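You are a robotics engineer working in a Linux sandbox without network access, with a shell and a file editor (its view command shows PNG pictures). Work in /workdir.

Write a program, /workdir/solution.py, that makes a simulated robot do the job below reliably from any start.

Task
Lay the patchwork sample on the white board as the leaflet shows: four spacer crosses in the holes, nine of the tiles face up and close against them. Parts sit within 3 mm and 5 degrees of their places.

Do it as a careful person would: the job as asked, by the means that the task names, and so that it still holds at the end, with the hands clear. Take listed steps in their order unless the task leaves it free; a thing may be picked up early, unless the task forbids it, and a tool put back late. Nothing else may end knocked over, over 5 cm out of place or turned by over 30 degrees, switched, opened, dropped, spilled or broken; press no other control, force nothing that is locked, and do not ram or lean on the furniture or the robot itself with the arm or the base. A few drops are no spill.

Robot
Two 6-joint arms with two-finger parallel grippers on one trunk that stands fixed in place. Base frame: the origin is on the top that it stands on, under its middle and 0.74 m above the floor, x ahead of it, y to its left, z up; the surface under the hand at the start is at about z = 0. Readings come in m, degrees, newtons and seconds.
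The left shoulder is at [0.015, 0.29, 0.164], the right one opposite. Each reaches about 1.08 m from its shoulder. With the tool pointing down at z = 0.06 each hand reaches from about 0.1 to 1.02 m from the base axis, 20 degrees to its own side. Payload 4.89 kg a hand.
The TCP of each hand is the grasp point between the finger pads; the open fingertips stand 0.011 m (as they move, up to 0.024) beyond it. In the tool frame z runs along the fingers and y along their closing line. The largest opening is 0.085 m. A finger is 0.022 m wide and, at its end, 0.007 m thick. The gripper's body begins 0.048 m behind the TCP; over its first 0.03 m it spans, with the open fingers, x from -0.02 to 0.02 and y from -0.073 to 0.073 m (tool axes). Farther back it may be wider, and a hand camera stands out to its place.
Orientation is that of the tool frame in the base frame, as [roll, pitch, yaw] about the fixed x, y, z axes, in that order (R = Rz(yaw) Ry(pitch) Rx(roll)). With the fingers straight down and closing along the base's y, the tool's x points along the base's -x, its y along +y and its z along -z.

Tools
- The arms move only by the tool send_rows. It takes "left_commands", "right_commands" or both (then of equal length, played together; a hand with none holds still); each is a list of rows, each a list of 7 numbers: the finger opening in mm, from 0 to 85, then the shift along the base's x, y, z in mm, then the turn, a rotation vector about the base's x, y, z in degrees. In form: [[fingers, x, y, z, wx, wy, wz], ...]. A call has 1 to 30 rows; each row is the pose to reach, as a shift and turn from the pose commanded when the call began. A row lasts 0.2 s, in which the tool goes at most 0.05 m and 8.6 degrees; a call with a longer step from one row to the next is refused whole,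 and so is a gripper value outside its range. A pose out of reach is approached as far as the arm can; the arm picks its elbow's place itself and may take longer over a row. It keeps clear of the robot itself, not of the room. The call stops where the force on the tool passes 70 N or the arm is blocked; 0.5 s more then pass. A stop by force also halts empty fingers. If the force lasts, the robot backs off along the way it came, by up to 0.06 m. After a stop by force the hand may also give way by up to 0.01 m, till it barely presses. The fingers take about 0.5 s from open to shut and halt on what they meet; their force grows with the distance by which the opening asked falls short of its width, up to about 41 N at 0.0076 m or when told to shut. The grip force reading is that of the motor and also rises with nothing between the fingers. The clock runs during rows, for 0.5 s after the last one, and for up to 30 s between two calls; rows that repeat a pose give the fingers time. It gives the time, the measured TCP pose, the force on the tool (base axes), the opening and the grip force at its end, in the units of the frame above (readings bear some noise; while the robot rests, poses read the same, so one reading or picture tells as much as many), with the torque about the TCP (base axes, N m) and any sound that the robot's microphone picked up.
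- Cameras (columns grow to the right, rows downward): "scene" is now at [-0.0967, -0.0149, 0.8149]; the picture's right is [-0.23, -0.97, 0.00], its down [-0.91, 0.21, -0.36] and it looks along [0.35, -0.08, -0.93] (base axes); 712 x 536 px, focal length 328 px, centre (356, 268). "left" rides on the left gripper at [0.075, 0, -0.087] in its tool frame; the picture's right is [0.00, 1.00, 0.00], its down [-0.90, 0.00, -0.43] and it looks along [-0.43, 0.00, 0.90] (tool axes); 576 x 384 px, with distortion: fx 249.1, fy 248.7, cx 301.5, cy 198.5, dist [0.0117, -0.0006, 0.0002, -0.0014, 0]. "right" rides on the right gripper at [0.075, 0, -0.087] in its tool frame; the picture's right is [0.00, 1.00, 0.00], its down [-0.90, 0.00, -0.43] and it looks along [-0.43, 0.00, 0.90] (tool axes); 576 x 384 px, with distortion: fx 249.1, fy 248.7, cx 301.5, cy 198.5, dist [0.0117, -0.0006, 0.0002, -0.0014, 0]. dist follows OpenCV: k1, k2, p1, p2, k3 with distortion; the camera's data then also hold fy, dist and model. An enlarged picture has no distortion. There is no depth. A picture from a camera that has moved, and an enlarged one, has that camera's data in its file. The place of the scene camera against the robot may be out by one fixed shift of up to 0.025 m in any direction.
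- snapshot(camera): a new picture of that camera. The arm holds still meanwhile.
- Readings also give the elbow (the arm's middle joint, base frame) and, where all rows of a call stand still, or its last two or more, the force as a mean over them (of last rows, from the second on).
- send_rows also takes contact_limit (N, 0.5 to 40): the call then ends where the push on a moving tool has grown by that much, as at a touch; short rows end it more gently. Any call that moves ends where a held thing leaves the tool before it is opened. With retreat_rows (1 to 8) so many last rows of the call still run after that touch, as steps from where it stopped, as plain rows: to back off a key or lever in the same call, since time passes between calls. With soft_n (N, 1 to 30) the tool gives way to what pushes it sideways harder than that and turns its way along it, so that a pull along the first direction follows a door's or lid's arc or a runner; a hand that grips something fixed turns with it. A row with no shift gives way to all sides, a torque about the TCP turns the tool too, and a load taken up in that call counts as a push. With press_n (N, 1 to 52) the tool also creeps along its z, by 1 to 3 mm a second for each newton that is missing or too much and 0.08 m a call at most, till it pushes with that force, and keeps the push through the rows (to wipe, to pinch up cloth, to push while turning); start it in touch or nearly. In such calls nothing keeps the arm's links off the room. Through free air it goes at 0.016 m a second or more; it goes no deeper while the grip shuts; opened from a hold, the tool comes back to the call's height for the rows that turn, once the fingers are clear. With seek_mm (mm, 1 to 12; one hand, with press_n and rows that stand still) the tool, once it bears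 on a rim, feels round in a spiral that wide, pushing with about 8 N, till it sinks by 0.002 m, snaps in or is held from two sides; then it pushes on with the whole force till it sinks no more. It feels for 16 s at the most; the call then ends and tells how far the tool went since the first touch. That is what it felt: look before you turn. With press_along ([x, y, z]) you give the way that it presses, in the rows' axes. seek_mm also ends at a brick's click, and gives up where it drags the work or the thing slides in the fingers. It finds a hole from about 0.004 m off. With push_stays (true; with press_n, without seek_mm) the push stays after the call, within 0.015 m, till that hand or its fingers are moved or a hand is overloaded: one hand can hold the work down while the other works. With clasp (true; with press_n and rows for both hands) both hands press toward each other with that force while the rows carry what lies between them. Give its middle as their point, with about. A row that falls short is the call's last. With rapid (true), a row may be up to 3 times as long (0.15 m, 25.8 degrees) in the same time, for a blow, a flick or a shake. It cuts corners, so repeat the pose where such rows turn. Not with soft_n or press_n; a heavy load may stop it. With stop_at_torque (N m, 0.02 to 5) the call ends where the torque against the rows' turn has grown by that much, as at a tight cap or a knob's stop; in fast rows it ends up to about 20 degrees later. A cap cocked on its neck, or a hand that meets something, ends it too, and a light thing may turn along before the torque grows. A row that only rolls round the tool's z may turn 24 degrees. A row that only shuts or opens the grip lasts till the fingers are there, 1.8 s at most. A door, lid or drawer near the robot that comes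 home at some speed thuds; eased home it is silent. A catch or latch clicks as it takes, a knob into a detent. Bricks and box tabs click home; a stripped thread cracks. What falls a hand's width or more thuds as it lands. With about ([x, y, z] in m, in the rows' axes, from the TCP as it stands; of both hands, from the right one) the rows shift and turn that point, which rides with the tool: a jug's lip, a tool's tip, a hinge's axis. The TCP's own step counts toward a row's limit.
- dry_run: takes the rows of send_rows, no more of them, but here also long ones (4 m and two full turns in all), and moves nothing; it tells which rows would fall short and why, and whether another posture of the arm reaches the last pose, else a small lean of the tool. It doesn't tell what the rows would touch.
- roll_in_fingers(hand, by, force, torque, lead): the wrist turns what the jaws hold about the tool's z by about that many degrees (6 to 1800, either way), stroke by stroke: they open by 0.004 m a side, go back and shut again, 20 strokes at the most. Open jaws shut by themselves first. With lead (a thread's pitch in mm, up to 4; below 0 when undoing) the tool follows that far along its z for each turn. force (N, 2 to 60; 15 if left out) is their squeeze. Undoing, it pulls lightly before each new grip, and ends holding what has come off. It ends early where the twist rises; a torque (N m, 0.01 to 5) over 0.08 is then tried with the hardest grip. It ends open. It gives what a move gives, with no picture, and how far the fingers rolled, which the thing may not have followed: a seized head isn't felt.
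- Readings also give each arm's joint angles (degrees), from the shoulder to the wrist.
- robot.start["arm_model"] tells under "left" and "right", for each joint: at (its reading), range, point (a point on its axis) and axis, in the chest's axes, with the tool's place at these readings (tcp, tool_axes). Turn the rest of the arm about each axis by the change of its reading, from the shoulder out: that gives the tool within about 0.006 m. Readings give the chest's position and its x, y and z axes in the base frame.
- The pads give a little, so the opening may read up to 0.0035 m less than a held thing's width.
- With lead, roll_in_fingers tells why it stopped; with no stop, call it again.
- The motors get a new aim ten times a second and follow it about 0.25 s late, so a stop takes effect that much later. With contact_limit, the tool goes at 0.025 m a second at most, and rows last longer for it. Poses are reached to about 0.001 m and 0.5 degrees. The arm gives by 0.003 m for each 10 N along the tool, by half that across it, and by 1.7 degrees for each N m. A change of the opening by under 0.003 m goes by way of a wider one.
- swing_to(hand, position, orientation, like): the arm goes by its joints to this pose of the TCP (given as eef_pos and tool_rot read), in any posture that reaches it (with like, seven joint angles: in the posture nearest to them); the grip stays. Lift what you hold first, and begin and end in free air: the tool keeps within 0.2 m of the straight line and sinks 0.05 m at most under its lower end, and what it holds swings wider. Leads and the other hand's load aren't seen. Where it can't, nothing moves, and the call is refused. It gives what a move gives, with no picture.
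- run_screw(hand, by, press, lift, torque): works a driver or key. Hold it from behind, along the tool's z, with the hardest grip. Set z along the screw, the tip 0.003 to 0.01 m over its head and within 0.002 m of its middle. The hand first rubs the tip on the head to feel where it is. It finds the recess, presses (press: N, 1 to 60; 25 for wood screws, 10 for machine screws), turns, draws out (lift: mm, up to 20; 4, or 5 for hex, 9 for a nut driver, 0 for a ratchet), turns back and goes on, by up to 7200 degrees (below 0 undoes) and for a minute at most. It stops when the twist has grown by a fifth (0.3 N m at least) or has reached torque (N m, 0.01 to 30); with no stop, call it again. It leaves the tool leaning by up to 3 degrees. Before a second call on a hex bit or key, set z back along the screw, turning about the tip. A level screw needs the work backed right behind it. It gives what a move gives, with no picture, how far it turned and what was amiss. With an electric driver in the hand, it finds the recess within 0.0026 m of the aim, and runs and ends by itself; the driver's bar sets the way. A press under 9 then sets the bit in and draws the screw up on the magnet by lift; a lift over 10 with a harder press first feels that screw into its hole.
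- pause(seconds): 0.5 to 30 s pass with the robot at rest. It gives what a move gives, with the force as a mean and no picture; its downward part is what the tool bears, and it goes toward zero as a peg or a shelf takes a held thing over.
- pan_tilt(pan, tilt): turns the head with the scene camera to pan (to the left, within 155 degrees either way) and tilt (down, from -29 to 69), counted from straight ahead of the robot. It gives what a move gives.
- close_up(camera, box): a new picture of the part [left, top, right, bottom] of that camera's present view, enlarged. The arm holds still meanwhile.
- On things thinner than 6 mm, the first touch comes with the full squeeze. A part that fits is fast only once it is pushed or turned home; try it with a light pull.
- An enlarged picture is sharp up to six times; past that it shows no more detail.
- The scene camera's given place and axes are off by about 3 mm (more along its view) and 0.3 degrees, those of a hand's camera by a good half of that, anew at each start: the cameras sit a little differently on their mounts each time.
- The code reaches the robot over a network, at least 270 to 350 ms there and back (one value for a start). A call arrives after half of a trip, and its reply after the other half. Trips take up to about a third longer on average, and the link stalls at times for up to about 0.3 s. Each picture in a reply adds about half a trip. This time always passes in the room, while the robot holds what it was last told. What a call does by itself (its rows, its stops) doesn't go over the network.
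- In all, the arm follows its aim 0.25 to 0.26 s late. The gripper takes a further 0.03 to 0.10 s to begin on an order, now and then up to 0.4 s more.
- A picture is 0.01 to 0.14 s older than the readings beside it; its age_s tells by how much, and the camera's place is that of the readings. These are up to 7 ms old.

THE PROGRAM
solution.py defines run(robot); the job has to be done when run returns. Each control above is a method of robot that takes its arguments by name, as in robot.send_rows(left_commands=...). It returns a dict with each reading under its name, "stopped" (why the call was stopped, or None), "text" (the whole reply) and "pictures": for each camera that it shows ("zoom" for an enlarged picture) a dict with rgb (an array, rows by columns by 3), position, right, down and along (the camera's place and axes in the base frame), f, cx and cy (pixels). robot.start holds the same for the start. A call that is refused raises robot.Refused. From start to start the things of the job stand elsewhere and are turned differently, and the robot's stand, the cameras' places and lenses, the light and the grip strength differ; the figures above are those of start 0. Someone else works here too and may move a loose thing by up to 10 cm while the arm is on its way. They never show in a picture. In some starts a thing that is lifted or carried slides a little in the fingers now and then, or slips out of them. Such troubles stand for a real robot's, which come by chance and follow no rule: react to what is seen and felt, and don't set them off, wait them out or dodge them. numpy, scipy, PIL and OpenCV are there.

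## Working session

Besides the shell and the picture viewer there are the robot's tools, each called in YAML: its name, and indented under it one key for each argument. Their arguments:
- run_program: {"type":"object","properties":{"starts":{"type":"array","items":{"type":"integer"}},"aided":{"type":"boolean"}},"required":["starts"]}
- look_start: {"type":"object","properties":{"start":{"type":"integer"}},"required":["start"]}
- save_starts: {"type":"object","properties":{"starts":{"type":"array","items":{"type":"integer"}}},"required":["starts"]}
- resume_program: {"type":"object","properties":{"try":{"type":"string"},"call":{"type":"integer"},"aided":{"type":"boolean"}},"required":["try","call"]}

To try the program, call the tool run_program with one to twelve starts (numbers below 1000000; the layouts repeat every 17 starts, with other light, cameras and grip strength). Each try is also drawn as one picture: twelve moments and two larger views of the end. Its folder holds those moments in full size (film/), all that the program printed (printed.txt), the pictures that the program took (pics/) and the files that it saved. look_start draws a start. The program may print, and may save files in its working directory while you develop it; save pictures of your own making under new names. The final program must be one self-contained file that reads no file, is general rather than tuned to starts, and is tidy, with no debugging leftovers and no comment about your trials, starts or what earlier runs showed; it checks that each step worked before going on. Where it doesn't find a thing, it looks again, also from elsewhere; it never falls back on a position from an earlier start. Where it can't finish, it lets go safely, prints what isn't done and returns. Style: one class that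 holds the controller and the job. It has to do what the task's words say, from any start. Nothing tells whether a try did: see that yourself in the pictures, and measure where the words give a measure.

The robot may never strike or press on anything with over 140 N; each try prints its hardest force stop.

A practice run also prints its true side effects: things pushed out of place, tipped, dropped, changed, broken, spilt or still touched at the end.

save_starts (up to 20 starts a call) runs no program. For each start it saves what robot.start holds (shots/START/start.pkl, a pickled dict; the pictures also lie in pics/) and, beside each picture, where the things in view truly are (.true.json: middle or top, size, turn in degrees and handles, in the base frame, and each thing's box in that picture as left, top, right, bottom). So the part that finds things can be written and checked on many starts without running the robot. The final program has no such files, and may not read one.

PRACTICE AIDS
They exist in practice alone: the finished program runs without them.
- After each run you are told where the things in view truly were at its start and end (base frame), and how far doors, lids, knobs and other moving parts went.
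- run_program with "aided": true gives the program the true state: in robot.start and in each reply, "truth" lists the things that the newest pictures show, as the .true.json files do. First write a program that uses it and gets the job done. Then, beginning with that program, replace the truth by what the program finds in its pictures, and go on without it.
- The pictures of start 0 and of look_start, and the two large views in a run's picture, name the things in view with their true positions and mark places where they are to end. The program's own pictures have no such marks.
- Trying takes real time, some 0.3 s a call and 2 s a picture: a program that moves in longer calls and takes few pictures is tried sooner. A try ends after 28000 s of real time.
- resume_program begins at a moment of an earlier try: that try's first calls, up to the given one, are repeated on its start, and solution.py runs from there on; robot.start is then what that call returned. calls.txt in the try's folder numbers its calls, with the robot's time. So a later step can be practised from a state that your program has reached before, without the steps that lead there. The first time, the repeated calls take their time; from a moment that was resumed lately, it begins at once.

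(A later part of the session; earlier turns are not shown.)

```bash
cd /workdir; cat dev/p2_vision.py
```

```text
# ---------------------------------------------------------------- pictures
# A view holds rgb, f, centre and the camera's pose, whose axes are right, down and along.

def camera_pose(picture):
    axes = np.array([picture["right"], picture["down"], picture["along"]]).T
    return frame(picture["position"], Rotation.from_matrix(axes).as_rotvec())


def project(view, points):
    local = (np.asarray(points) - view.pose[:3, 3]) @ view.pose[:3, :3]
    return local[..., :2] / np.maximum(local[..., 2:], 1e-3) * view.f + view.centre


def level_hit(view, pixels, z):
    """Where the rays through these pixels meet the level z."""
    rays = np.insert((np.asarray(pixels) - view.centre) / view.f, 2, 1.0, -1) @ view.pose[:3, :3].T
    return view.pose[:3, 3] + rays * (z - view.pose[2, 3]) / rays[..., 2:]


def inside(view, pixels):
    return ((pixels > 1) & (pixels < np.array(view.rgb.shape[1::-1]) - 2)).all(-1)


def sample(view, image, points):
    """The image under a table of points; NaN outside the picture."""
    return cv2.remap(image, project(view, points).astype(np.float32), None, cv2.INTER_LINEAR,
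                     borderValue=(np.nan,) * 3)


def pixel_size(view, place):
    return np.linalg.norm(place - view.pose[:3, 3]) / view.f


def smoothed(view, image, place, width):
    """The image blurred over a width that is measured at a place in the room."""
    return cv2.GaussianBlur(image, (0, 0), max(width / pixel_size(view, place), 0.5))


def lattice(half_x, half_y, step):
    """A table of points round the origin: x grows by row, y by column."""
    x, y = (np.arange(-round(half / step), round(half / step) + 1) * step for half in (half_x, half_y))
    return np.dstack(np.broadcast_arrays(x[:, None], y, 0.0))


TABLE = lattice(0.37, 0.62, 0.002) + (0.25, 0, 0)
# Levels of redness: the table is less red than GREEN, the board than PALE, and all but a cross than ORANGE.
GREEN, PALE, ORANGE = -0.15, 0.2, 0.43
# How a held part may have slid between the pads, in the tool's axes.
SLIDES = np.array([frame((x / 1000, 0, z / 1000), (0, turn * DEG, 0))
                   for x in range(-10, 11, 2) for z in range(-4, 11, 2) for turn in range(-24, 25, 6)])


def redness(rgb):
    return np.log((rgb[..., 0] + 4) / (rgb[..., 1] + 4))


# ---------------------------------------------------------------- board and signs
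# An outline is a list of rectangles: middle, half sizes, and the width of the
# contrasting band along the edge, which is negative where the inside is the darker side.

HOLE_OUTLINE = [(0, 0, HOLE / 2, HOLE / 2, -0.003)]
BOARD_OUTLINE = [(0, 0, BOARD_HALF, BOARD_HALF, 0.02)] + [
    (a * PITCH / 2, b * PITCH / 2, HOLE / 2, HOLE / 2, -0.003) for a, b in CORNERS]
LEAFLET_OUTLINE = [(LEAFLET[1] / 2, 0, LEAFLET[1] / 2, LEAFLET[0] / 2, 0.008)]
LEAFLET_PRINT = lattice(LEAFLET[1] / 2 - 0.02, LEAFLET[0] / 2, 0.01) + (LEAFLET[1] / 2, 0, 0)
CARD_OUTLINE = [(CARD[1] / 2, 0, CARD[1] / 2, CARD[0] / 2, 0.007)] + [
    (CARD_MIDDLE + a * CARD_PITCH, b * CARD_PITCH, CARD_CELL / 2, CARD_CELL / 2, -0.0018) for a, b in SLOTS]


def edge_points(outline, band, spacing):
    """Pairs of points across the edges: those on the bright side, and those on the dark side."""
    bright, dark = [], []
    for *middle, half_x, half_y, widest in outline:
        inward = np.clip(widest, -band, band)
        for normal in np.array(EDGES):
            depth, length = (half_x, half_y) if normal[0] else (half_y, half_x)
            count = int(np.clip(2 * length / spacing, 2, 24))
            edge = middle + normal * depth + np.outer(np.linspace(-0.8, 0.8, count) * length, normal[::-1])
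            bright.append(edge - normal * inward)
            dark.append(edge + normal * inward)
    return [np.insert(np.vstack(points), 2, 0.0, 1) for points in (bright, dark)]


def fit_outline(view, outline, poses, bands, freedom):
    """The pose that best fits an outline, searched from coarse to fine, and its contrast.

    freedom scales the trial shifts and turns (base axes) with the width of the band.
    """
    random = np.random.default_rng(0)
    for band in np.geomspace(*bands, 14):
        red = smoothed(view, view.rgb[..., 0], poses[:, :3, 3].mean(0), band / 3)
        pairs = edge_points(outline, band, 4 * band)
        scores = []
        for part in np.array_split(poses, 1 + len(poses) // 4000):
            bright, dark = (sample(view, red, carried(part, points)) for points in pairs)
            scores.append((np.sqrt(np.fmax(bright - dark, 0) + 9) - 3).mean(1))
        scores = np.concatenate(scores)
        best = poses[np.argsort(-scores)[:25]]
        poses = np.repeat(best, 40, 0)
        trials = random.normal(size=(len(poses), 6)) * freedom * band / 3
        trials[::40] = 0
        poses[:, :3, 3] += trials[:, :3]
        poses[:, :3, :3] = Rotation.from_rotvec(trials[:, 3:]).as_matrix() @ poses[:, :3, :3]
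    return best[0], scores.max()


def pose_grid(xs, ys, z, yaws, lean=0.0):
    turns = np.array([spun(yaw) @ frame(rotvec=(0, -lean, 0)) for yaw in yaws])
    poses = np.tile(turns, (len(xs), len(ys), 1, 1, 1))
    poses[..., 0, 3], poses[..., 1, 3], poses[..., 2, 3] = xs[:, None, None], ys[:, None], z
    return poses.reshape(-1, 4, 4)


def find_board(view, middle, reach):
    poses = pose_grid(middle[0] + np.arange(-reach, reach, 0.008), middle[1] + np.arange(-reach, reach, 0.008),
                      BOARD_Z, np.arange(-40, 41, 5) * DEG)
    return fit_outline(view, BOARD_OUTLINE, poses, (0.012, 0.0008), [1, 1, 3, 0, 0, 8])


def find_sign(view, outline):
    poses = pose_grid(np.arange(0.35, 0.68, 0.006), np.arange(-0.55, 0.55, 0.006), 0.01,
                      np.arange(-36, 37, 4) * DEG, np.pi / 2 - SIGN_LEAN)
    return fit_outline(view, outline, poses, (0.007, 0.002), [1, 1, 0.5, 0, 0, 8])


def find_holes(view, board, reach):
    """The pixels of the four holes of a board that lies within reach of the given pose."""
    span = np.arange(-reach, reach, 0.002)
    poses = pose_grid(board[0, 3] + span, board[1, 3] + span, BOARD_Z, [heading(board)])
    board = fit_outline(view, BOARD_OUTLINE[1:], poses, (0.003, 0.0005), [1, 1, 4, 0, 0, 15])[0]
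    fits = [fit_outline(view, HOLE_OUTLINE, hole_pose(board, corner)[None], (0.0008, 0.0002), [1, 1, 0, 0, 0, 0])
            for corner in CORNERS]
    return project(view, [pose[:3, 3] for pose, _ in fits])


def fit_mounts(mounts, board, sightings):
    """The cameras' mounts and the board's pose that explain sightings of the holes, and the error left."""
    def solution(x):
        changes = dict(zip(HANDS, x[3:].reshape(2, 2, 3)))
        return {hand: mounts[hand] @ frame(*changes[hand]) for hand in HANDS}, moved(board @ spun(x[2]), (*x[:2], 0))

    def errors(x):
        cameras, place = solution(x)
        holes = np.array([hole_pose(place, corner)[:3, 3] for corner in CORNERS])
        offsets = [level_hit(SimpleNamespace(pose=tool @ cameras[hand], f=view.f, centre=view.centre), pixels, BOARD_Z)
                   - holes for hand, tool, view, pixels in sightings]
        return np.r_[np.ravel(offsets), x[3:] * 0.02] * 1000

    fit = least_squares(errors, np.zeros(15), loss="soft_l1", f_scale=0.15, x_scale=0.001)
    return *solution(fit.x), np.percentile(np.abs(fit.fun), 90) / 1000


# ---------------------------------------------------------------- tiles

FACE_STEP = 0.00025
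FACE = lattice(TILE / 2, TILE / 2, FACE_STEP)
TILE_CORNERS = SIGNS * (TILE, TILE, TILE_THICK) / 2 - UP * TILE_THICK / 2
TILE_POINTS = np.vstack([FACE[::8, ::8].reshape(-1, 3), TILE_CORNERS])


def texture(patch, width):
    """The pattern in a patch of a face, free of brightness and soft shadows; width is in samples."""
    patch = np.nan_to_num(patch, nan=np.nanmean(patch) if np.isfinite(patch).any() else 0.0)
    detail = cv2.GaussianBlur(patch, (0, 0), width) - cv2.GaussianBlur(patch, (0, 0), 12)
    return detail / (detail.std() + 0.1)


def match_faces(view, faces, middle, reach):
    """For each face, the level pose within reach of middle at which the picture is most like it."""
    step = 5 * FACE_STEP
    grey = smoothed(view, view.rgb.mean(2), middle, 0.6 * step)
    small = {slot: cv2.GaussianBlur(face, (0, 0), 3)[9:-9:5, 9:-9:5].copy() for slot, face in faces.items()}
    points = lattice(reach + TILE / 2, reach + TILE / 2, step)
    grain = np.random.default_rng(0).normal(0, 3, points.shape[:2]).astype(np.float32)
    best = {slot: (-1.0, None) for slot in faces}
    for yaw in np.arange(0, 180, 5) * DEG:
        turned = frame(middle) @ spun(yaw)
        plan = np.nan_to_num(sample(view, grey, carried(turned, points))) + grain
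        for slot, face in small.items():
            _, score, _, (column, row) = cv2.minMaxLoc(cv2.matchTemplate(plan, face, cv2.TM_CCOEFF_NORMED))
            if score > best[slot][0]:
                best[slot] = score, turned @ frame(points[row + len(face) // 2, column + len(face) // 2])
    return best


def fit_face(view, face, pose, level=False):
    """Refines a tile's pose; also gives the correlation of picture and face."""
    points, face = FACE[4:-4:2, 4:-4:2], cv2.GaussianBlur(face, (0, 0), 1)[4:-4:2, 4:-4:2]
    grey = smoothed(view, view.rgb.mean(2), pose[:3, 3], FACE_STEP)
    steps = np.diag([0.0002, 0.0002, 0.0005, 0.01, 0.01, 0.01])[[0, 1, 5] if level else slice(None)]

    def seen(change, width):
        return texture(sample(view, grey, carried(pose @ frame(change[:3], change[3:]), points)), width).ravel()

    for width in (3.5, 3.5, 3.5, 3.5, 2, 2, 2, 1, 1, 1):
        wanted, now = texture(face, width).ravel(), seen(np.zeros(6), width)
        slopes = np.array([seen(step, width) - seen(-step, width) for step in steps]) / 2
        weighted = slopes / (1 + 2 * (wanted - now) ** 2)
        change = np.linalg.solve(weighted @ slopes.T + 0.1 * np.eye(len(steps)), weighted @ (wanted - now)) @ steps
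        pose = pose @ frame(change[:3], change[3:])
    return pose, np.mean(wanted * seen(np.zeros(6), 1))


def likeliest(view, face, poses):
    """The one of these poses at which the picture is most like a face."""
    coarse = np.s_[8:-8:6, 8:-8:6]
    grey = smoothed(view, view.rgb.mean(2), poses[0, :3, 3], 3 * FACE_STEP)
    patches = np.nan_to_num(sample(view, grey, carried(poses, FACE[coarse].reshape(-1, 3))))
    wanted = cv2.GaussianBlur(face, (0, 0), 3)[coarse].ravel()
    return poses[np.argmax(patches @ (wanted - wanted.mean()) / (patches.std(1) + 1))]


def new_tile(slot, pose):
    return SimpleNamespace(name=f"{NAMES[slot]} tile", slot=slot, pose=pose, points=TILE_POINTS,
                           corners=TILE_CORNERS, grasps=tile_grasps, slacks=(0.012, 0.006))


def underside(part, pose):
    return carried(pose, part.points)[:, 2].min()


def tile_grasps(tile):
    """The holds on two sides of a tile, with the fingertips just off the ground."""
    styles = [(0, 0), (10, 0), (20, 0), (30, 0), (40, 0), (0, 0.016), (15, 0.012), (30, 0.012), (45, 0.011)]
    styles += [(-lean, -back) for lean, back in styles[1:]]
    for turned, (lean, back) in itertools.product(quarter_turns(tile), styles):
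        tips = (-back, 0, 0.003 + FINGER_HALF * abs(np.sin(lean * DEG)) - TILE_THICK)
        yield Grasp(pinch(turned, tips, 0, lean * DEG, TILE), TILE, abs(lean) / 10 + abs(back) * 200, True)


# ---------------------------------------------------------------- crosses

CROSS_CORNERS = np.array([SIGNS * (x, y, (high - low) / 2) + UP * (high + low) / 2 for x, y, low, high in CROSS_BOXES])
CROSS_POINTS = np.vstack([CROSS_CORNERS[:, k] * share + CROSS_CORNERS[:, k + 1] * (1 - share)
                          for k in (0, 2, 4, 6) for share in np.linspace(0, 1, 6)] + [np.zeros(3)])
CROSS_MIDDLE = UP * CROSS_TOP / 2


def lying(tilt, roll):
    """A cross that lies on its arms and its handle, with its middle over the origin."""
    pose = frame(rotvec=(0, tilt, 0)) @ spun(roll)
    return moved(pose, -carried(pose, CROSS_MIDDLE) * (1, 1, 0) - UP * carried(pose, CROSS_CORNERS)[..., 2].min())


# The ways a cross comes to rest: on the table, in a hole, on a tile, on the board or the stand.
LYING = [lying(101.3 * DEG, 45 * DEG), lying(104.7 * DEG, 0)]
LEVELS = (0, TILE_THICK, BOARD_Z, BOARD_Z + TILE_THICK)
CROSS_RESTS = ([spun(yaw * DEG) @ frame(UP * z) for z in (0, BOARD_Z - PEG, BOARD_Z) for yaw in range(0, 90, 10)]
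               + [spun(yaw * DEG) @ frame(UP * z) @ pose for z in LEVELS for pose in LYING for yaw in range(0, 360, 15)])
# A cross may also lean against something.
CROSS_LEANS = [spun(yaw * DEG) @ frame(UP * z) @ lying(tilt * DEG, roll * DEG) for z in (0, BOARD_Z)
               for tilt in (25, 50, 75, 100, 125) for roll in (0, 22, 45, 68) for yaw in range(0, 360, 15)]


def apart(first, second):
    """The distance between the middles of two crosses."""
    return np.linalg.norm(carried(first, CROSS_MIDDLE) - carried(second, CROSS_MIDDLE))


def hull_distance(corners, pixels):
    """How far pixels lie outside the convex hull of the corners; negative inside."""
    hull = corners[cv2.convexHull(corners.astype(np.float32), returnPoints=False)[:, 0]]
    edges = np.roll(hull, -1, 0) - hull
    normals = edges[:, ::-1] * (1, -1) / np.linalg.norm(edges, axis=1)[:, None]
    return (pixels @ normals.T - (hull * normals).sum(1)).max(1)


def orange_outlines(view, level=ORANGE):
    """The outlines of the orange patches that are large enough to be crosses."""
    red = cv2.resize(redness(cv2.GaussianBlur(view.rgb, (0, 0), 0.7)), None, fx=2, fy=2)
    outlines = []
    for contour in cv2.findContours((red > level).astype(np.uint8), cv2.RETR_EXTERNAL, cv2.CHAIN_APPROX_NONE)[0]:
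        pixels = contour[:, 0] / 2 - 0.25
        scale = pixel_size(view, level_hit(view, pixels.mean(0), BOARD_Z))
        if cv2.contourArea(contour) * (scale / 2) ** 2 > 0.00008:
            count = max(160, int(len(pixels) * scale / 2 / 0.0006))
            outlines.append(pixels[np.linspace(0, len(pixels) - 1, count).astype(int)])
    return outlines


def outline_errors(view, pixels, cross):
    distances = [hull_distance(corners, pixels) for corners in project(view, carried(cross, CROSS_CORNERS))]
    return np.min(distances, 0) * pixel_size(view, carried(cross, CROSS_MIDDLE))


def fit_cross(view, pixels, cross, axes, freedom):
    """Fits a cross to its outline by shifts and turns of about the size of freedom, in the given axes."""
    pivot = moved(axes, carried(cross, CROSS_MIDDLE) - axes[:3, 3])
    held = np.linalg.inv(pivot) @ cross

    def posed(x):
        return pivot @ frame(*(x[:6] * freedom).reshape(2, 3)) @ held

    def misses(x):
        return outline_errors(view, pixels, posed(x)) - x[6] * 0.0003

    best = least_squares(lambda x: np.r_[np.arcsinh(misses(x) / 0.0002) / 2, x], np.zeros(7), max_nfev=25).x
    return posed(best), np.abs(misses(best)).mean() + abs(best[6]) * 0.00005


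def find_cross(view, pixels, rests=CROSS_RESTS, freedom=(0.01, 0.01, 0, 0, 0, 0.5)):
    """The resting cross that best explains an outline and what is seen round it, and the mean error."""
    middle = (pixels.min(0) + pixels.max(0)) / 2
    columns, rows = np.clip(middle + (pixels - middle) * 1.3, 0, np.array(view.rgb.shape[1::-1]) - 1).astype(int).T
    table = np.mean(redness(view.rgb[rows, columns]) < GREEN)

    def cost(cross, error):
        return error + 0.0003 * abs(table - (carried(cross, CROSS_POINTS)[:, 2].min() < 0.004))

    guesses = []
    for cross in rests:
        centre = carried(cross, CROSS_MIDDLE)
        cross = moved(cross, level_hit(view, middle, centre[2]) - centre)
        corners = project(view, carried(cross, CROSS_CORNERS)).reshape(-1, 2)
        ends = level_hit(view, [middle, (corners.min(0) + corners.max(0)) / 2], centre[2])
        cross = moved(cross, ends[0] - ends[1])
        guesses.append((cross, np.abs(outline_errors(view, pixels, cross)).mean()))
    fits = [fit_cross(view, pixels, cross, np.eye(4), freedom)
            for cross, _ in sorted(guesses, key=lambda guess: cost(*guess))[:14]]
    return min(fits, key=lambda fit: cost(*fit))


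def set_down(view, cross):
    """A cross moved along the line of sight onto the nearest of the levels that can bear it."""
    middle = carried(cross, CROSS_MIDDLE)
    drop = min(np.array(LEVELS) - carried(cross, CROSS_POINTS)[:, 2].min(), key=abs)
    return moved(cross, level_hit(view, project(view, middle), middle[2] + drop) - middle)


def new_cross(pose):
    return SimpleNamespace(name="cross", slot=None, pose=pose, points=CROSS_POINTS,
                           corners=CROSS_CORNERS[:, ::7].reshape(-1, 3), grasps=cross_grasps,
                           slacks=(0.020, 0.012, 0.006))


def cross_grasps(cross):
    """The holds on a cross: by its handle or, only to take it to a free place, by its arms or its ends."""
    if cross[2, 2] > 0.3:
        for turned, lean, above in itertools.product(quarter_turns(cross), np.arange(-45, 46, 15), (0.002, 0.006)):
            tips = UP * (ARMS_TOP + above + FINGER_HALF * abs(np.sin(lean * DEG)))
            yield Grasp(pinch(turned, tips, np.pi / 4, lean * DEG, 0.012), 0.012, abs(lean) / 10, True)
    if cross[2, 2] > 0.95:
        return
    corners = carried(cross, CROSS_CORNERS)
    along = frame((*cross[:2, 3], corners[..., 2].min())) @ spun(np.arctan2(cross[1, 2], cross[0, 2]))
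    if abs(cross[2, 2]) < 0.3:
        for yaw, lean in np.array([(0, 54), (0, 42), (0, 30), (0, 15), (0, 0), (180, 0)]) * DEG:
            tips = (0.0191 + FINGER_HALF * np.cos(lean), 0, 0.0015 + FINGER_HALF * np.sin(lean))
            yield Grasp(pinch(along, tips, yaw, -lean, 0.012), 0.012, 2 - 2 * lean, True)
    for quarter, turned in enumerate(quarter_turns(along)):
        local = carried(np.linalg.inv(turned), corners)
        arms, across, width = local[1:3].mean((0, 1)), local[..., 1], np.ptp(local[..., 1])
        for lean, aside in itertools.product(np.arange(-30, 31, 15) * DEG, (0, -0.005, 0.005)):
            high = 0.0015 + FINGER_HALF * abs(np.sin(lean))
            tips = (arms[0] + aside + (arms[2] - high) * np.tan(lean), across.min() + width / 2, high)
            cost = 1 + 2 * (quarter % 2) + 6 * abs(lean) + 200 * abs(aside)
            yield Grasp(pinch(turned, tips, 0, lean, width), width, cost, False)
```

```bash
cd /workdir; cat dev/p3_motion.py dev/p4_look.py
```

```text
# ---------------------------------------------------------------- the job

class Trouble(Exception):
    """A step did not work; the message tells what was seen or felt."""


class Patchwork:
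    """The controller and the job."""

    def __init__(self, robot):
        self.robot = robot
        self.state = dict(robot.start)
        chest = np.array(self.state["chest position"])
        self.shoulder = {hand: chest + robot.start["arm_model"][hand]["point"][0] for hand in HANDS}
        self.aim = {hand: self.tool(hand) for hand in HANDS}
        self.opening = {hand: WIDE for hand in HANDS}
        self.mount = {hand: np.linalg.inv(self.tool(hand)) @ camera_pose(robot.start["pictures"][hand])
                      for hand in HANDS}
        self.gains = {camera: np.ones(3) for camera in (*HANDS, "scene")}
        self.scene_camera = None
        self.board = None
        self.signs = []  # the leaflet and the card: pose and size
        self.faces = {}  # the pattern that belongs in each slot
        self.tiles = {}  # where the tile for each slot was last seen
        self.crosses = []
        self.bare = None  # where on TABLE nothing stands but known parts
        self.held = None  # the hand that holds a part, the part, the grasp, and the tool's pose in the part's frame
        self.trying, self.tried = [], []  # hand and tool pose, of the present move and of those that led to trouble

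    # ------------------------------------------------------------ moving

    def tool(self, hand):
        turn = Rotation.from_euler("xyz", self.state[hand + "_tool_rot"], degrees=True)
        return frame(self.state[hand + "_eef_pos"], turn.as_rotvec())

    def joints(self, hand):
        return np.delete(self.state[hand + "_joint angles"], 2) * DEG

    def gap(self, hand):
        return self.state[hand + "_finger_gap"]

    def rows(self, hand, poses):
        aim = self.aim[hand]
        rows = [np.r_[self.opening[hand] * 1000, (pose - aim)[:3, 3] * 1000, turn_between(aim, pose) / DEG]
                for pose in poses]
        return {hand + "_commands": np.round(rows, 3).tolist()}

    def send(self, hand, poses, **options):
        """Plays the poses as rows; tells whether the last one was reached."""
        reply = self.robot.send_rows(**self.rows(hand, poses), **options)
        self.state.update(reply)
        tool = self.tool(hand)
        reached = (not reply["stopped"] and "press_n" not in options
                   and distance(tool, poses[-1]) < 0.005 and angle(tool, poses[-1]) < 2 * DEG)
        self.aim[hand] = poses[-1] if reached else tool
        return reached

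    def follow(self, hand, poses, step, **options):
        """Follows a dense path that begins at the present aim."""
        poses = spaced(np.array(poses), step, 7 * DEG)
        for first in range(0, len(poses), 20):
            part = poses[first:first + 20]
            if not self.send(hand, part + part[-1:], **options):
                return False
        return True

    def line(self, hand, goal, step=0.02, **options):
        start = self.aim[hand]
        count = 2 + int(4 * max(distance(start, goal) / step, angle(start, goal) / (7 * DEG)))
        return self.follow(hand, [blend(start, goal, share) for share in np.linspace(0, 1, count)], step, **options)

    def load(self, hand):
        """Balls in the tool frame that fill the hand and the corners of what it holds."""
        local = hand_balls(self.opening[hand])
        if self.held and self.held.hand == hand:
            corners = carried(np.linalg.inv(self.held.grip), self.held.part.corners)
            local = np.vstack([local, np.insert(corners, 3, 0.002, 1)])
        return local

    def room(self, hand, joints, partner=None):
        """For each joint set, by how much the arm has more room than it needs."""
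        other = partner_of(hand)
        partner = self.joints(other) if partner is None else partner
        trunk, forearm, wrist = arm_balls(self.shoulder[hand], joints, self.load(hand))
        moving = np.concatenate([trunk[:, 6:], forearm, wrist], 1)
        standing = np.concatenate(arm_balls(self.shoulder[other], partner[None], hand_balls(WIDE)), 1)
        rooms = [room_between(trunk, wrist) - 0.037,
                 room_between(forearm, wrist[:, 11:]) - 0.020,
                 room_between(moving, MAST) - 0.010,
                 room_between(moving, standing) - 0.034,
                 0.68 - (np.abs(moving[..., 1]) + moving[..., 3]).max(1),
                 np.minimum(joints - JOINT_LOW, JOINT_HIGH - joints).min(1)]
        rooms += [room_to_sign(moving, pose, size) - 0.012 for pose, size in self.signs]
        return np.nan_to_num(np.min(rooms, 0), nan=-1.0)

    def route(self, hand, goal):
        """A free path of tool poses to a joint set: straight if possible, else by way of one stop."""
        shoulder, start, load = self.shoulder[hand], self.joints(hand), self.load(hand)
        ends = np.array([start, goal])
        tools = tool_poses(shoulder, ends)
        needed = min(0.0, self.room(hand, ends).min()) - 0.003
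        floor = min(lowest(tools, load).min(), 0.1)

        def leg(first, last):
            for joints in (straight_joints(shoulder, first, last, 300), np.linspace(first, last, 300)):
                if self.room(hand, joints[::8]).min() > needed and np.abs(np.diff(joints, axis=0)).max() < 2 * DEG:
                    poses = tool_poses(shoulder, joints)
                    sag = np.maximum(floor - lowest(poses, load), 0)
                    if sag.max() < 0.03:
                        poses[:, 2, 3] += sag
                        return list(poses)
            return []

        path = leg(start, goal)
        if path:
            return path
        places = np.array(list(itertools.product((0.2, 0.28, 0.36), np.arange(-0.42, 0.43, 0.07),
                                                 (0.10, 0.16, 0.25, 0.35, 0.45))))
        places = places[np.argsort(np.linalg.norm(places[:, None] - tools[:, :3, 3], axis=2).sum(1))]
        stops = joints_for(shoulder, np.array([tool_down(place, 0) for place in places]))
        stops = np.array([np.r_[stop[:5], roll] for stop in stops for roll in (ends[:, 5].mean(), *ends[:, 5])])
        for stop in stops[self.room(hand, stops) > 0]:
            there = leg(start, stop)
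            onward = there and leg(stop, goal)
            if onward:
                return there + onward
        raise Trouble(f"the {hand} arm finds no free way")

    def travel(self, hand, goal, step=0.04):
        """Goes to a tool pose or a joint set round whatever stands in the way."""
        if goal.ndim == 2:
            path = self.route(hand, joints_for(self.shoulder[hand], goal[None])[0]) + [goal]
        else:
            path = self.route(hand, goal)
        if not self.follow(hand, path, step):
            raise Trouble(f"the {hand} arm did not get through: {self.state['stopped'] or 'it fell short'}")

    def park(self, hand, posture):
        if np.abs(self.joints(hand) - posture).max() > 3 * DEG:
            self.travel(hand, posture)

    def make_way(self, hand, posture=REST):
        """Parks the other arm, so that this one can work."""
        other = partner_of(hand)
        if self.tool(other)[2, 3] > 0.45 and np.abs(self.joints(other) - posture).max() > 3 * DEG:
            if self.room(other, np.linspace(self.joints(other), posture, 20)).min() < 0:
                self.park(hand, REST)
        self.park(other, posture)

    def set_opening(self, hand, opening, rows=3):
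        if opening != self.opening[hand]:
            steps = np.linspace(self.opening[hand], opening, rows + 1)[1:].tolist() + [opening] * 3
            self.opening[hand] = opening
            commands = [[step * 1000, 0, 0, 0, 0, 0, 0] for step in steps]
            self.state.update(self.robot.send_rows(**{hand + "_commands": commands}))

    def settle(self, hand, goal, shift=0.0006, turn=0.5 * DEG):
        """Comes to a pose precisely. The arm ignores tiny steps, so each trial begins with a hop."""
        for _ in range(8):
            tool = self.tool(hand)
            if distance(tool, goal) < shift and angle(tool, goal) < turn:
                return
            aim = frame(rotvec=0.8 * turn_between(tool, goal)) @ self.aim[hand]
            aim[:3, 3] = (self.aim[hand] + 0.8 * (goal - tool))[:3, 3]
            hop = moved(aim @ spun(1.5 * DEG * (angle(tool, goal) > turn)), UP * 0.003)
            self.send(hand, [hop, hop, aim, aim, aim])

    def creep(self, hand, direction, force, rows, **options):
        """Creeps on with a limited push; tells how far the tool went."""
        before = self.tool(hand)
        along = np.asarray(direction) / np.linalg.norm(direction)
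        self.send(hand, [self.aim[hand]] * rows, press_n=force, press_along=along.tolist(), **options)
        return (self.tool(hand) - before)[:3, 3] @ along

    # ------------------------------------------------------------ looking

    def look(self, camera, points):
        """A view of the scene camera or a hand's camera, enlarged to these points."""
        if camera in HANDS:
            self.state.update(self.robot.pause(seconds=0.5))
        pose = self.tool(camera) @ self.mount[camera] if camera in HANDS else self.scene_camera
        lens = self.robot.start["pictures"][camera]
        size = np.array(lens["rgb"].shape[1::-1], float)
        pixels = project(SimpleNamespace(pose=pose, f=lens["f"], centre=(lens["cx"], lens["cy"])), points)
        pixels = np.clip(pixels.reshape(-1, 2), 0, size)
        half = size / 2 * max((np.ptp(pixels, axis=0) / size).max(), 1 / 6)
        middle = np.clip((pixels.min(0) + pixels.max(0)) / 2, half, size - half)
        box = np.clip(np.r_[middle - half, middle + half], 0, np.tile(size, 2))
        picture = self.robot.close_up(camera=camera, box=box.tolist())["pictures"]["zoom"]
        return SimpleNamespace(rgb=np.float32(picture["rgb"] * self.gains[camera]), pose=pose, f=picture["f"],
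                               centre=np.array([picture["cx"], picture["cy"]]) - 0.5)

    def look_round(self, camera, place, half):
        return self.look(camera, place + lattice(half, half, half))

    def read_signs(self):
        """Finds the board, the leaflet and the card, and takes the nine faces from the card."""
        self.robot.pan_tilt(pan=0, tilt=69)
        self.scene_camera = camera_pose(self.robot.snapshot(camera="scene")["pictures"]["scene"])
        overview = self.look("scene", [(0.1, -0.55, 0), (0.1, 0.55, 0), (0.75, 0, 0.28)])
        board = find_board(overview, (0.33, 0), 0.25)[0]
        view = self.look_round("scene", board[:3, 3], 0.14)
        board, contrast = find_board(view, board[:2, 3], 0.02)
        if contrast < 3:
            raise Trouble("the board is not seen")
        self.balance("scene", view, board)
        self.board = raised(board, BOARD_Z)
        self.scene_camera = overview.pose = moved(self.scene_camera, UP * (BOARD_Z - board[2, 3]))
        leaflet, card = (find_sign(overview, outline)[0] for outline in (LEAFLET_OUTLINE, CARD_OUTLINE))
        view = self.look("scene", carried(card @ frame((CARD_MIDDLE, 0, 0)), lattice(0.12, 0.12, 0.12)))
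        card, contrast = fit_outline(view, CARD_OUTLINE[1:], card[None], (0.003, 0.0004), [1, 1, 1, 8, 8, 8])
        if contrast < 3:
            raise Trouble("the card is not seen")
        self.signs = [(leaflet, LEAFLET), (card, CARD)]
        for slot in SLOTS:
            cell = card @ frame((CARD_MIDDLE + slot[0] * CARD_PITCH, slot[1] * CARD_PITCH, 0))
            self.faces[slot] = sample(view, view.rgb.mean(2), carried(cell, FACE * CARD_CELL / TILE))

    def calibrate(self):
        """Looks at the holes from several sides to learn the hand cameras' mounts and the board's pose."""
        mounts, board, sightings = self.mount, self.board, []
        for hand in HANDS:
            self.make_way(hand)
            ahead = np.arctan2(*(board[:3, 3] - self.shoulder[hand])[1::-1])
            for aside, height, turn, lean in ((0, 0.11, 0, 0), (0, 0.05, -115, 0), (0.04, 0.11, 0, 0), (0, 0.04, 0, 0),
                                              (0, 0.05, 115, 0), (-0.04, 0.11, 0, 0), (0, 0.06, 0, -25)):
                self.travel(hand, tool_down(carried(board, (0, aside, height)), ahead + turn * DEG, lean * DEG))
                reach = 0.040 if height > 0.1 else 0.010
                view = self.look_round(hand, board[:3, 3], PITCH / 2 + HOLE + reach)
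                sightings.append((hand, self.tool(hand), view, find_holes(view, board, reach)))
                self.mount, board, error = fit_mounts(mounts, board, sightings)
            self.balance(hand, view, board)
        if error > 0.0005:
            self.mount = mounts
            raise Trouble(f"the hand cameras' views of the holes disagree by {error * 1000:.1f} mm")
        change = board @ np.linalg.inv(self.board)
        self.board, self.scene_camera = board, change @ self.scene_camera
        self.signs = [(change @ pose, size) for pose, size in self.signs]

    def balance(self, camera, view, board):
        """Sets a camera's colours so that the board looks white."""
        white = np.nanmedian(sample(view, view.rgb, carried(board, lattice(0.02, 0.02, 0.002))), (0, 1))
        self.gains[camera] = self.gains[camera] * white.mean() / white

    def survey(self):
        """Finds the parts and the bare table anew with the scene camera."""
        laid = {slot: tile for slot, tile in self.tiles.items() if self.in_place(slot)}
        seated = [cross for cross in self.crosses if self.hole_of(cross)]
        for hand in HANDS:
            self.park(hand, REST)
        view = self.look_round("scene", self.board[:3, 3], 0.11)
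        handle = UP * (CROSS_TOP - 0.004) + lattice(0.002, 0.002, 0.001)
        self.crosses = [cross for cross in seated
                        if np.median(sample(view, redness(view.rgb), carried(cross.pose, handle))) > ORANGE]
        self.tiles = {}
        self.bare = np.zeros(TABLE.shape[:2], bool)
        for x, y in itertools.product((0.42, 0.08), (0, -0.39, 0.39)):
            middle = np.array([x, y, TILE_THICK])
            self.note_parts(self.look("scene", middle + lattice(0.21, 0.235, 0.005)), middle, 0.22)
        # A tile that lies on top of the work hides it, so what was in place is taken to be so still.
        if any(slot not in self.tiles or self.tiles[slot].pose[2, 3] > 0.032 for slot in SLOTS if slot not in laid):
            self.tiles.update(laid)
            self.crosses += [cross for cross in seated if self.hole_of(cross) in self.empty_holes()]

    def search(self, found):
        """Looks over the table with the hand cameras until a missing part is found."""
        for hand, (x, y, yaw, lean) in itertools.product(HANDS, LOOKOUTS):
            if found():
                return
            side = np.sign(self.shoulder[hand][1])
            tool = tool_down((x, side * y, 0.25), side * yaw * DEG, lean * DEG)
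            if self.room(hand, joints_for(self.shoulder[hand], tool[None]), REST) > 0:
                self.make_way(hand)
                self.travel(hand, tool)
                middle = raised(tool, TILE_THICK)[:3, 3] + spun(side * yaw * DEG)[:3, 0] * 0.005 * lean
                self.note_parts(self.look_round(hand, middle, 0.22), middle, 0.22)

    def note_parts(self, view, middle, reach):
        """Adds the tiles and crosses in a view to the known ones."""
        missing = {slot: face for slot, face in self.faces.items() if slot not in self.tiles}
        for slot, (score, tile) in match_faces(view, missing, middle, reach).items():
            tile = self.tile_at(view, slot, tile) if score > 0.4 else None
            if tile is not None:
                self.tiles[slot] = new_tile(slot, tile)
                self.bare |= np.abs(carried(np.linalg.inv(tile), TABLE)[..., :2]).max(2) < TILE / 2 + 0.004
        leaflet = project(view, carried(self.signs[0][0], LEAFLET_PRINT).reshape(-1, 3))
        for pixels in orange_outlines(view):
            if inside(view, pixels).all() and hull_distance(leaflet, pixels).mean() > 0:
                pixels = self.off_crosses(view, pixels)
                cross, error = find_cross(view, pixels) if len(pixels) > 50 else (None, np.inf)
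                if error < 0.0025 and all(apart(cross, known.pose) > 0.012 for known in self.crosses):
                    self.crosses.append(new_cross(cross))
        self.note_bare(view)

    def off_crosses(self, view, pixels, but=None):
        """Those pixels of an outline that do not belong to a known cross."""
        for cross in self.crosses:
            if cross is not but:
                corners = project(view, carried(cross.pose, CROSS_POINTS))
                pixels = pixels[hull_distance(corners, pixels) * pixel_size(view, cross.pose[:3, 3]) > 0.003]
        return pixels

    def note_bare(self, view):
        """Marks where a view shows the table. Crosses count as table, since their shapes are known."""
        red = redness(cv2.GaussianBlur(view.rgb, (0, 0), 1.0))
        orange = smoothed(view, (red > ORANGE).astype(np.float32), self.board[:3, 3], 0.001) > 0.05
        free = ((red < GREEN) | orange).astype(np.float32)
        for z in (0, TILE_THICK - 0.001):
            self.bare |= sample(view, free, TABLE + UP * z) > 0.5

    def tile_at(self, view, slot, guess):
        """The pose of a tile near a guess, set down on the table or the board if it lies flat; else None."""
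        tile, score = fit_face(view, self.faces[slot], guess)
        if tile[2, 2] > np.cos(3 * DEG):
            on_board = np.abs(carried(np.linalg.inv(self.board), tile[:3, 3])[:2]).max() < BOARD_HALF
            z = TILE_THICK + BOARD_Z * on_board
            if abs(tile[2, 3] - z) < 0.001 + 0.012 * distance(tile, view.pose):
                level = frame(level_hit(view, project(view, tile[:3, 3]), z)) @ spun(heading(tile))
                tile, score = fit_face(view, self.faces[slot], level, level=True)
        return tile if score > 0.7 and tile[2, 2] > 0.7 and -0.01 < tile[2, 3] < 0.07 else None

    def cross_at(self, hand, view, part, expected, fit):
        """The best fit to the outline of a cross near this pose, as far as nothing hides it."""
        middle, fits = carried(expected, CROSS_MIDDLE), []
        for pixels in orange_outlines(view, PALE) + orange_outlines(view):
            pixels = self.off_crosses(view, pixels[inside(view, pixels)], part)
            for centre, half in finger_boxes(self.gap(hand)):
                finger = project(view, carried(self.tool(hand), centre + SIGNS * (half + 0.0008)))
                pixels = pixels[hull_distance(finger, pixels) > 0]
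            if len(pixels) > 30:
                if np.linalg.norm(pixels.mean(0) - project(view, middle)) * pixel_size(view, middle) < 0.02:
                    fits.append(fit(pixels))
        return min(fits, key=lambda found: found[1], default=(None, np.inf))

    def see(self, hand, part):
        """Measures a resting part with the hand's camera, near the place where it was last seen."""
        def fit(pixels):
            level = find_cross(view, pixels)
            if level[1] < 0.0004:
                return level
            cross, error = find_cross(view, pixels, CROSS_LEANS, (0.01, 0.01, 0.002, 0.3, 0.3, 0.3))
            return (set_down(view, cross), error) if error < 0.6 * level[1] else level

        if part.slot is None:
            view = self.look(hand, carried(part.pose, CROSS_MIDDLE) + SIGNS * 0.026)
            cross, error = self.cross_at(hand, view, part, part.pose, fit)
            poses = quarter_turns(cross) if error < 0.003 else []
        else:
            view = self.look_round(hand, part.pose[:3, 3], 0.055)
            guess = match_faces(view, {part.slot: self.faces[part.slot]}, part.pose[:3, 3], 0.02)[part.slot][1]
            tile = self.tile_at(view, part.slot, guess)
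            poses = [] if tile is None else self.alike(part.slot, tile)
        if not poses:
            raise Trouble(f"the {part.name} is not where it was")
        part.pose = nearest(poses, part.pose)
        self.note_bare(view)

    def see_held(self):
        """Measures anew how the held part sits in the fingers; tells whether it sits as it did."""
        def fit(pixels):
            freedom = (0.002, 0.001, 0.002, 0.01, 0.15, 0.03)
            found = fit_cross(view, pixels, expected, tool, freedom)
            if found[1] < 0.0003:
                return found
            guess = min(slid, key=lambda cross: np.abs(outline_errors(view, pixels, cross)).mean())
            return min(found, fit_cross(view, pixels, guess, tool, freedom), key=lambda one: one[1])

        self.check_hold()
        if not self.held.grasp.exact:
            return True
        hand, part = self.held.hand, self.held.part
        tool = self.tool(hand)
        expected, pads = tool @ np.linalg.inv(self.held.grip), tool @ frame(UP * 0.017)
        slid = pads @ SLIDES @ np.linalg.inv(pads) @ expected
        if part.slot is None:
            view = self.look(hand, carried(expected, CROSS_MIDDLE) + SIGNS * 0.018)
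            pose, error = self.cross_at(hand, view, part, expected, fit)
            good = error < 0.0006
        else:
            view = self.look(hand, carried(expected, SIGNS * (0.036, 0.036, 0.008)))
            face = self.faces[part.slot]
            pose, score = max((fit_face(view, face, guess) for guess in (expected, likeliest(view, face, slid))),
                              key=lambda one: one[1])
            good = score > 0.7
        if not good:
            raise Trouble(f"the {part.name} does not sit in the fingers as expected")
        self.held.grip = np.linalg.inv(pose) @ self.tool(hand)
        return distance(pose, expected) < 0.0015 and angle(pose, expected) < 3 * DEG

    def alike(self, slot, tile):
        """The poses in which a tile looks the same as in this one."""
        face = texture(self.faces[slot], 3)
        return [pose for k, pose in enumerate(quarter_turns(tile)) if np.mean(face * np.rot90(face, k)) > 0.8]
```

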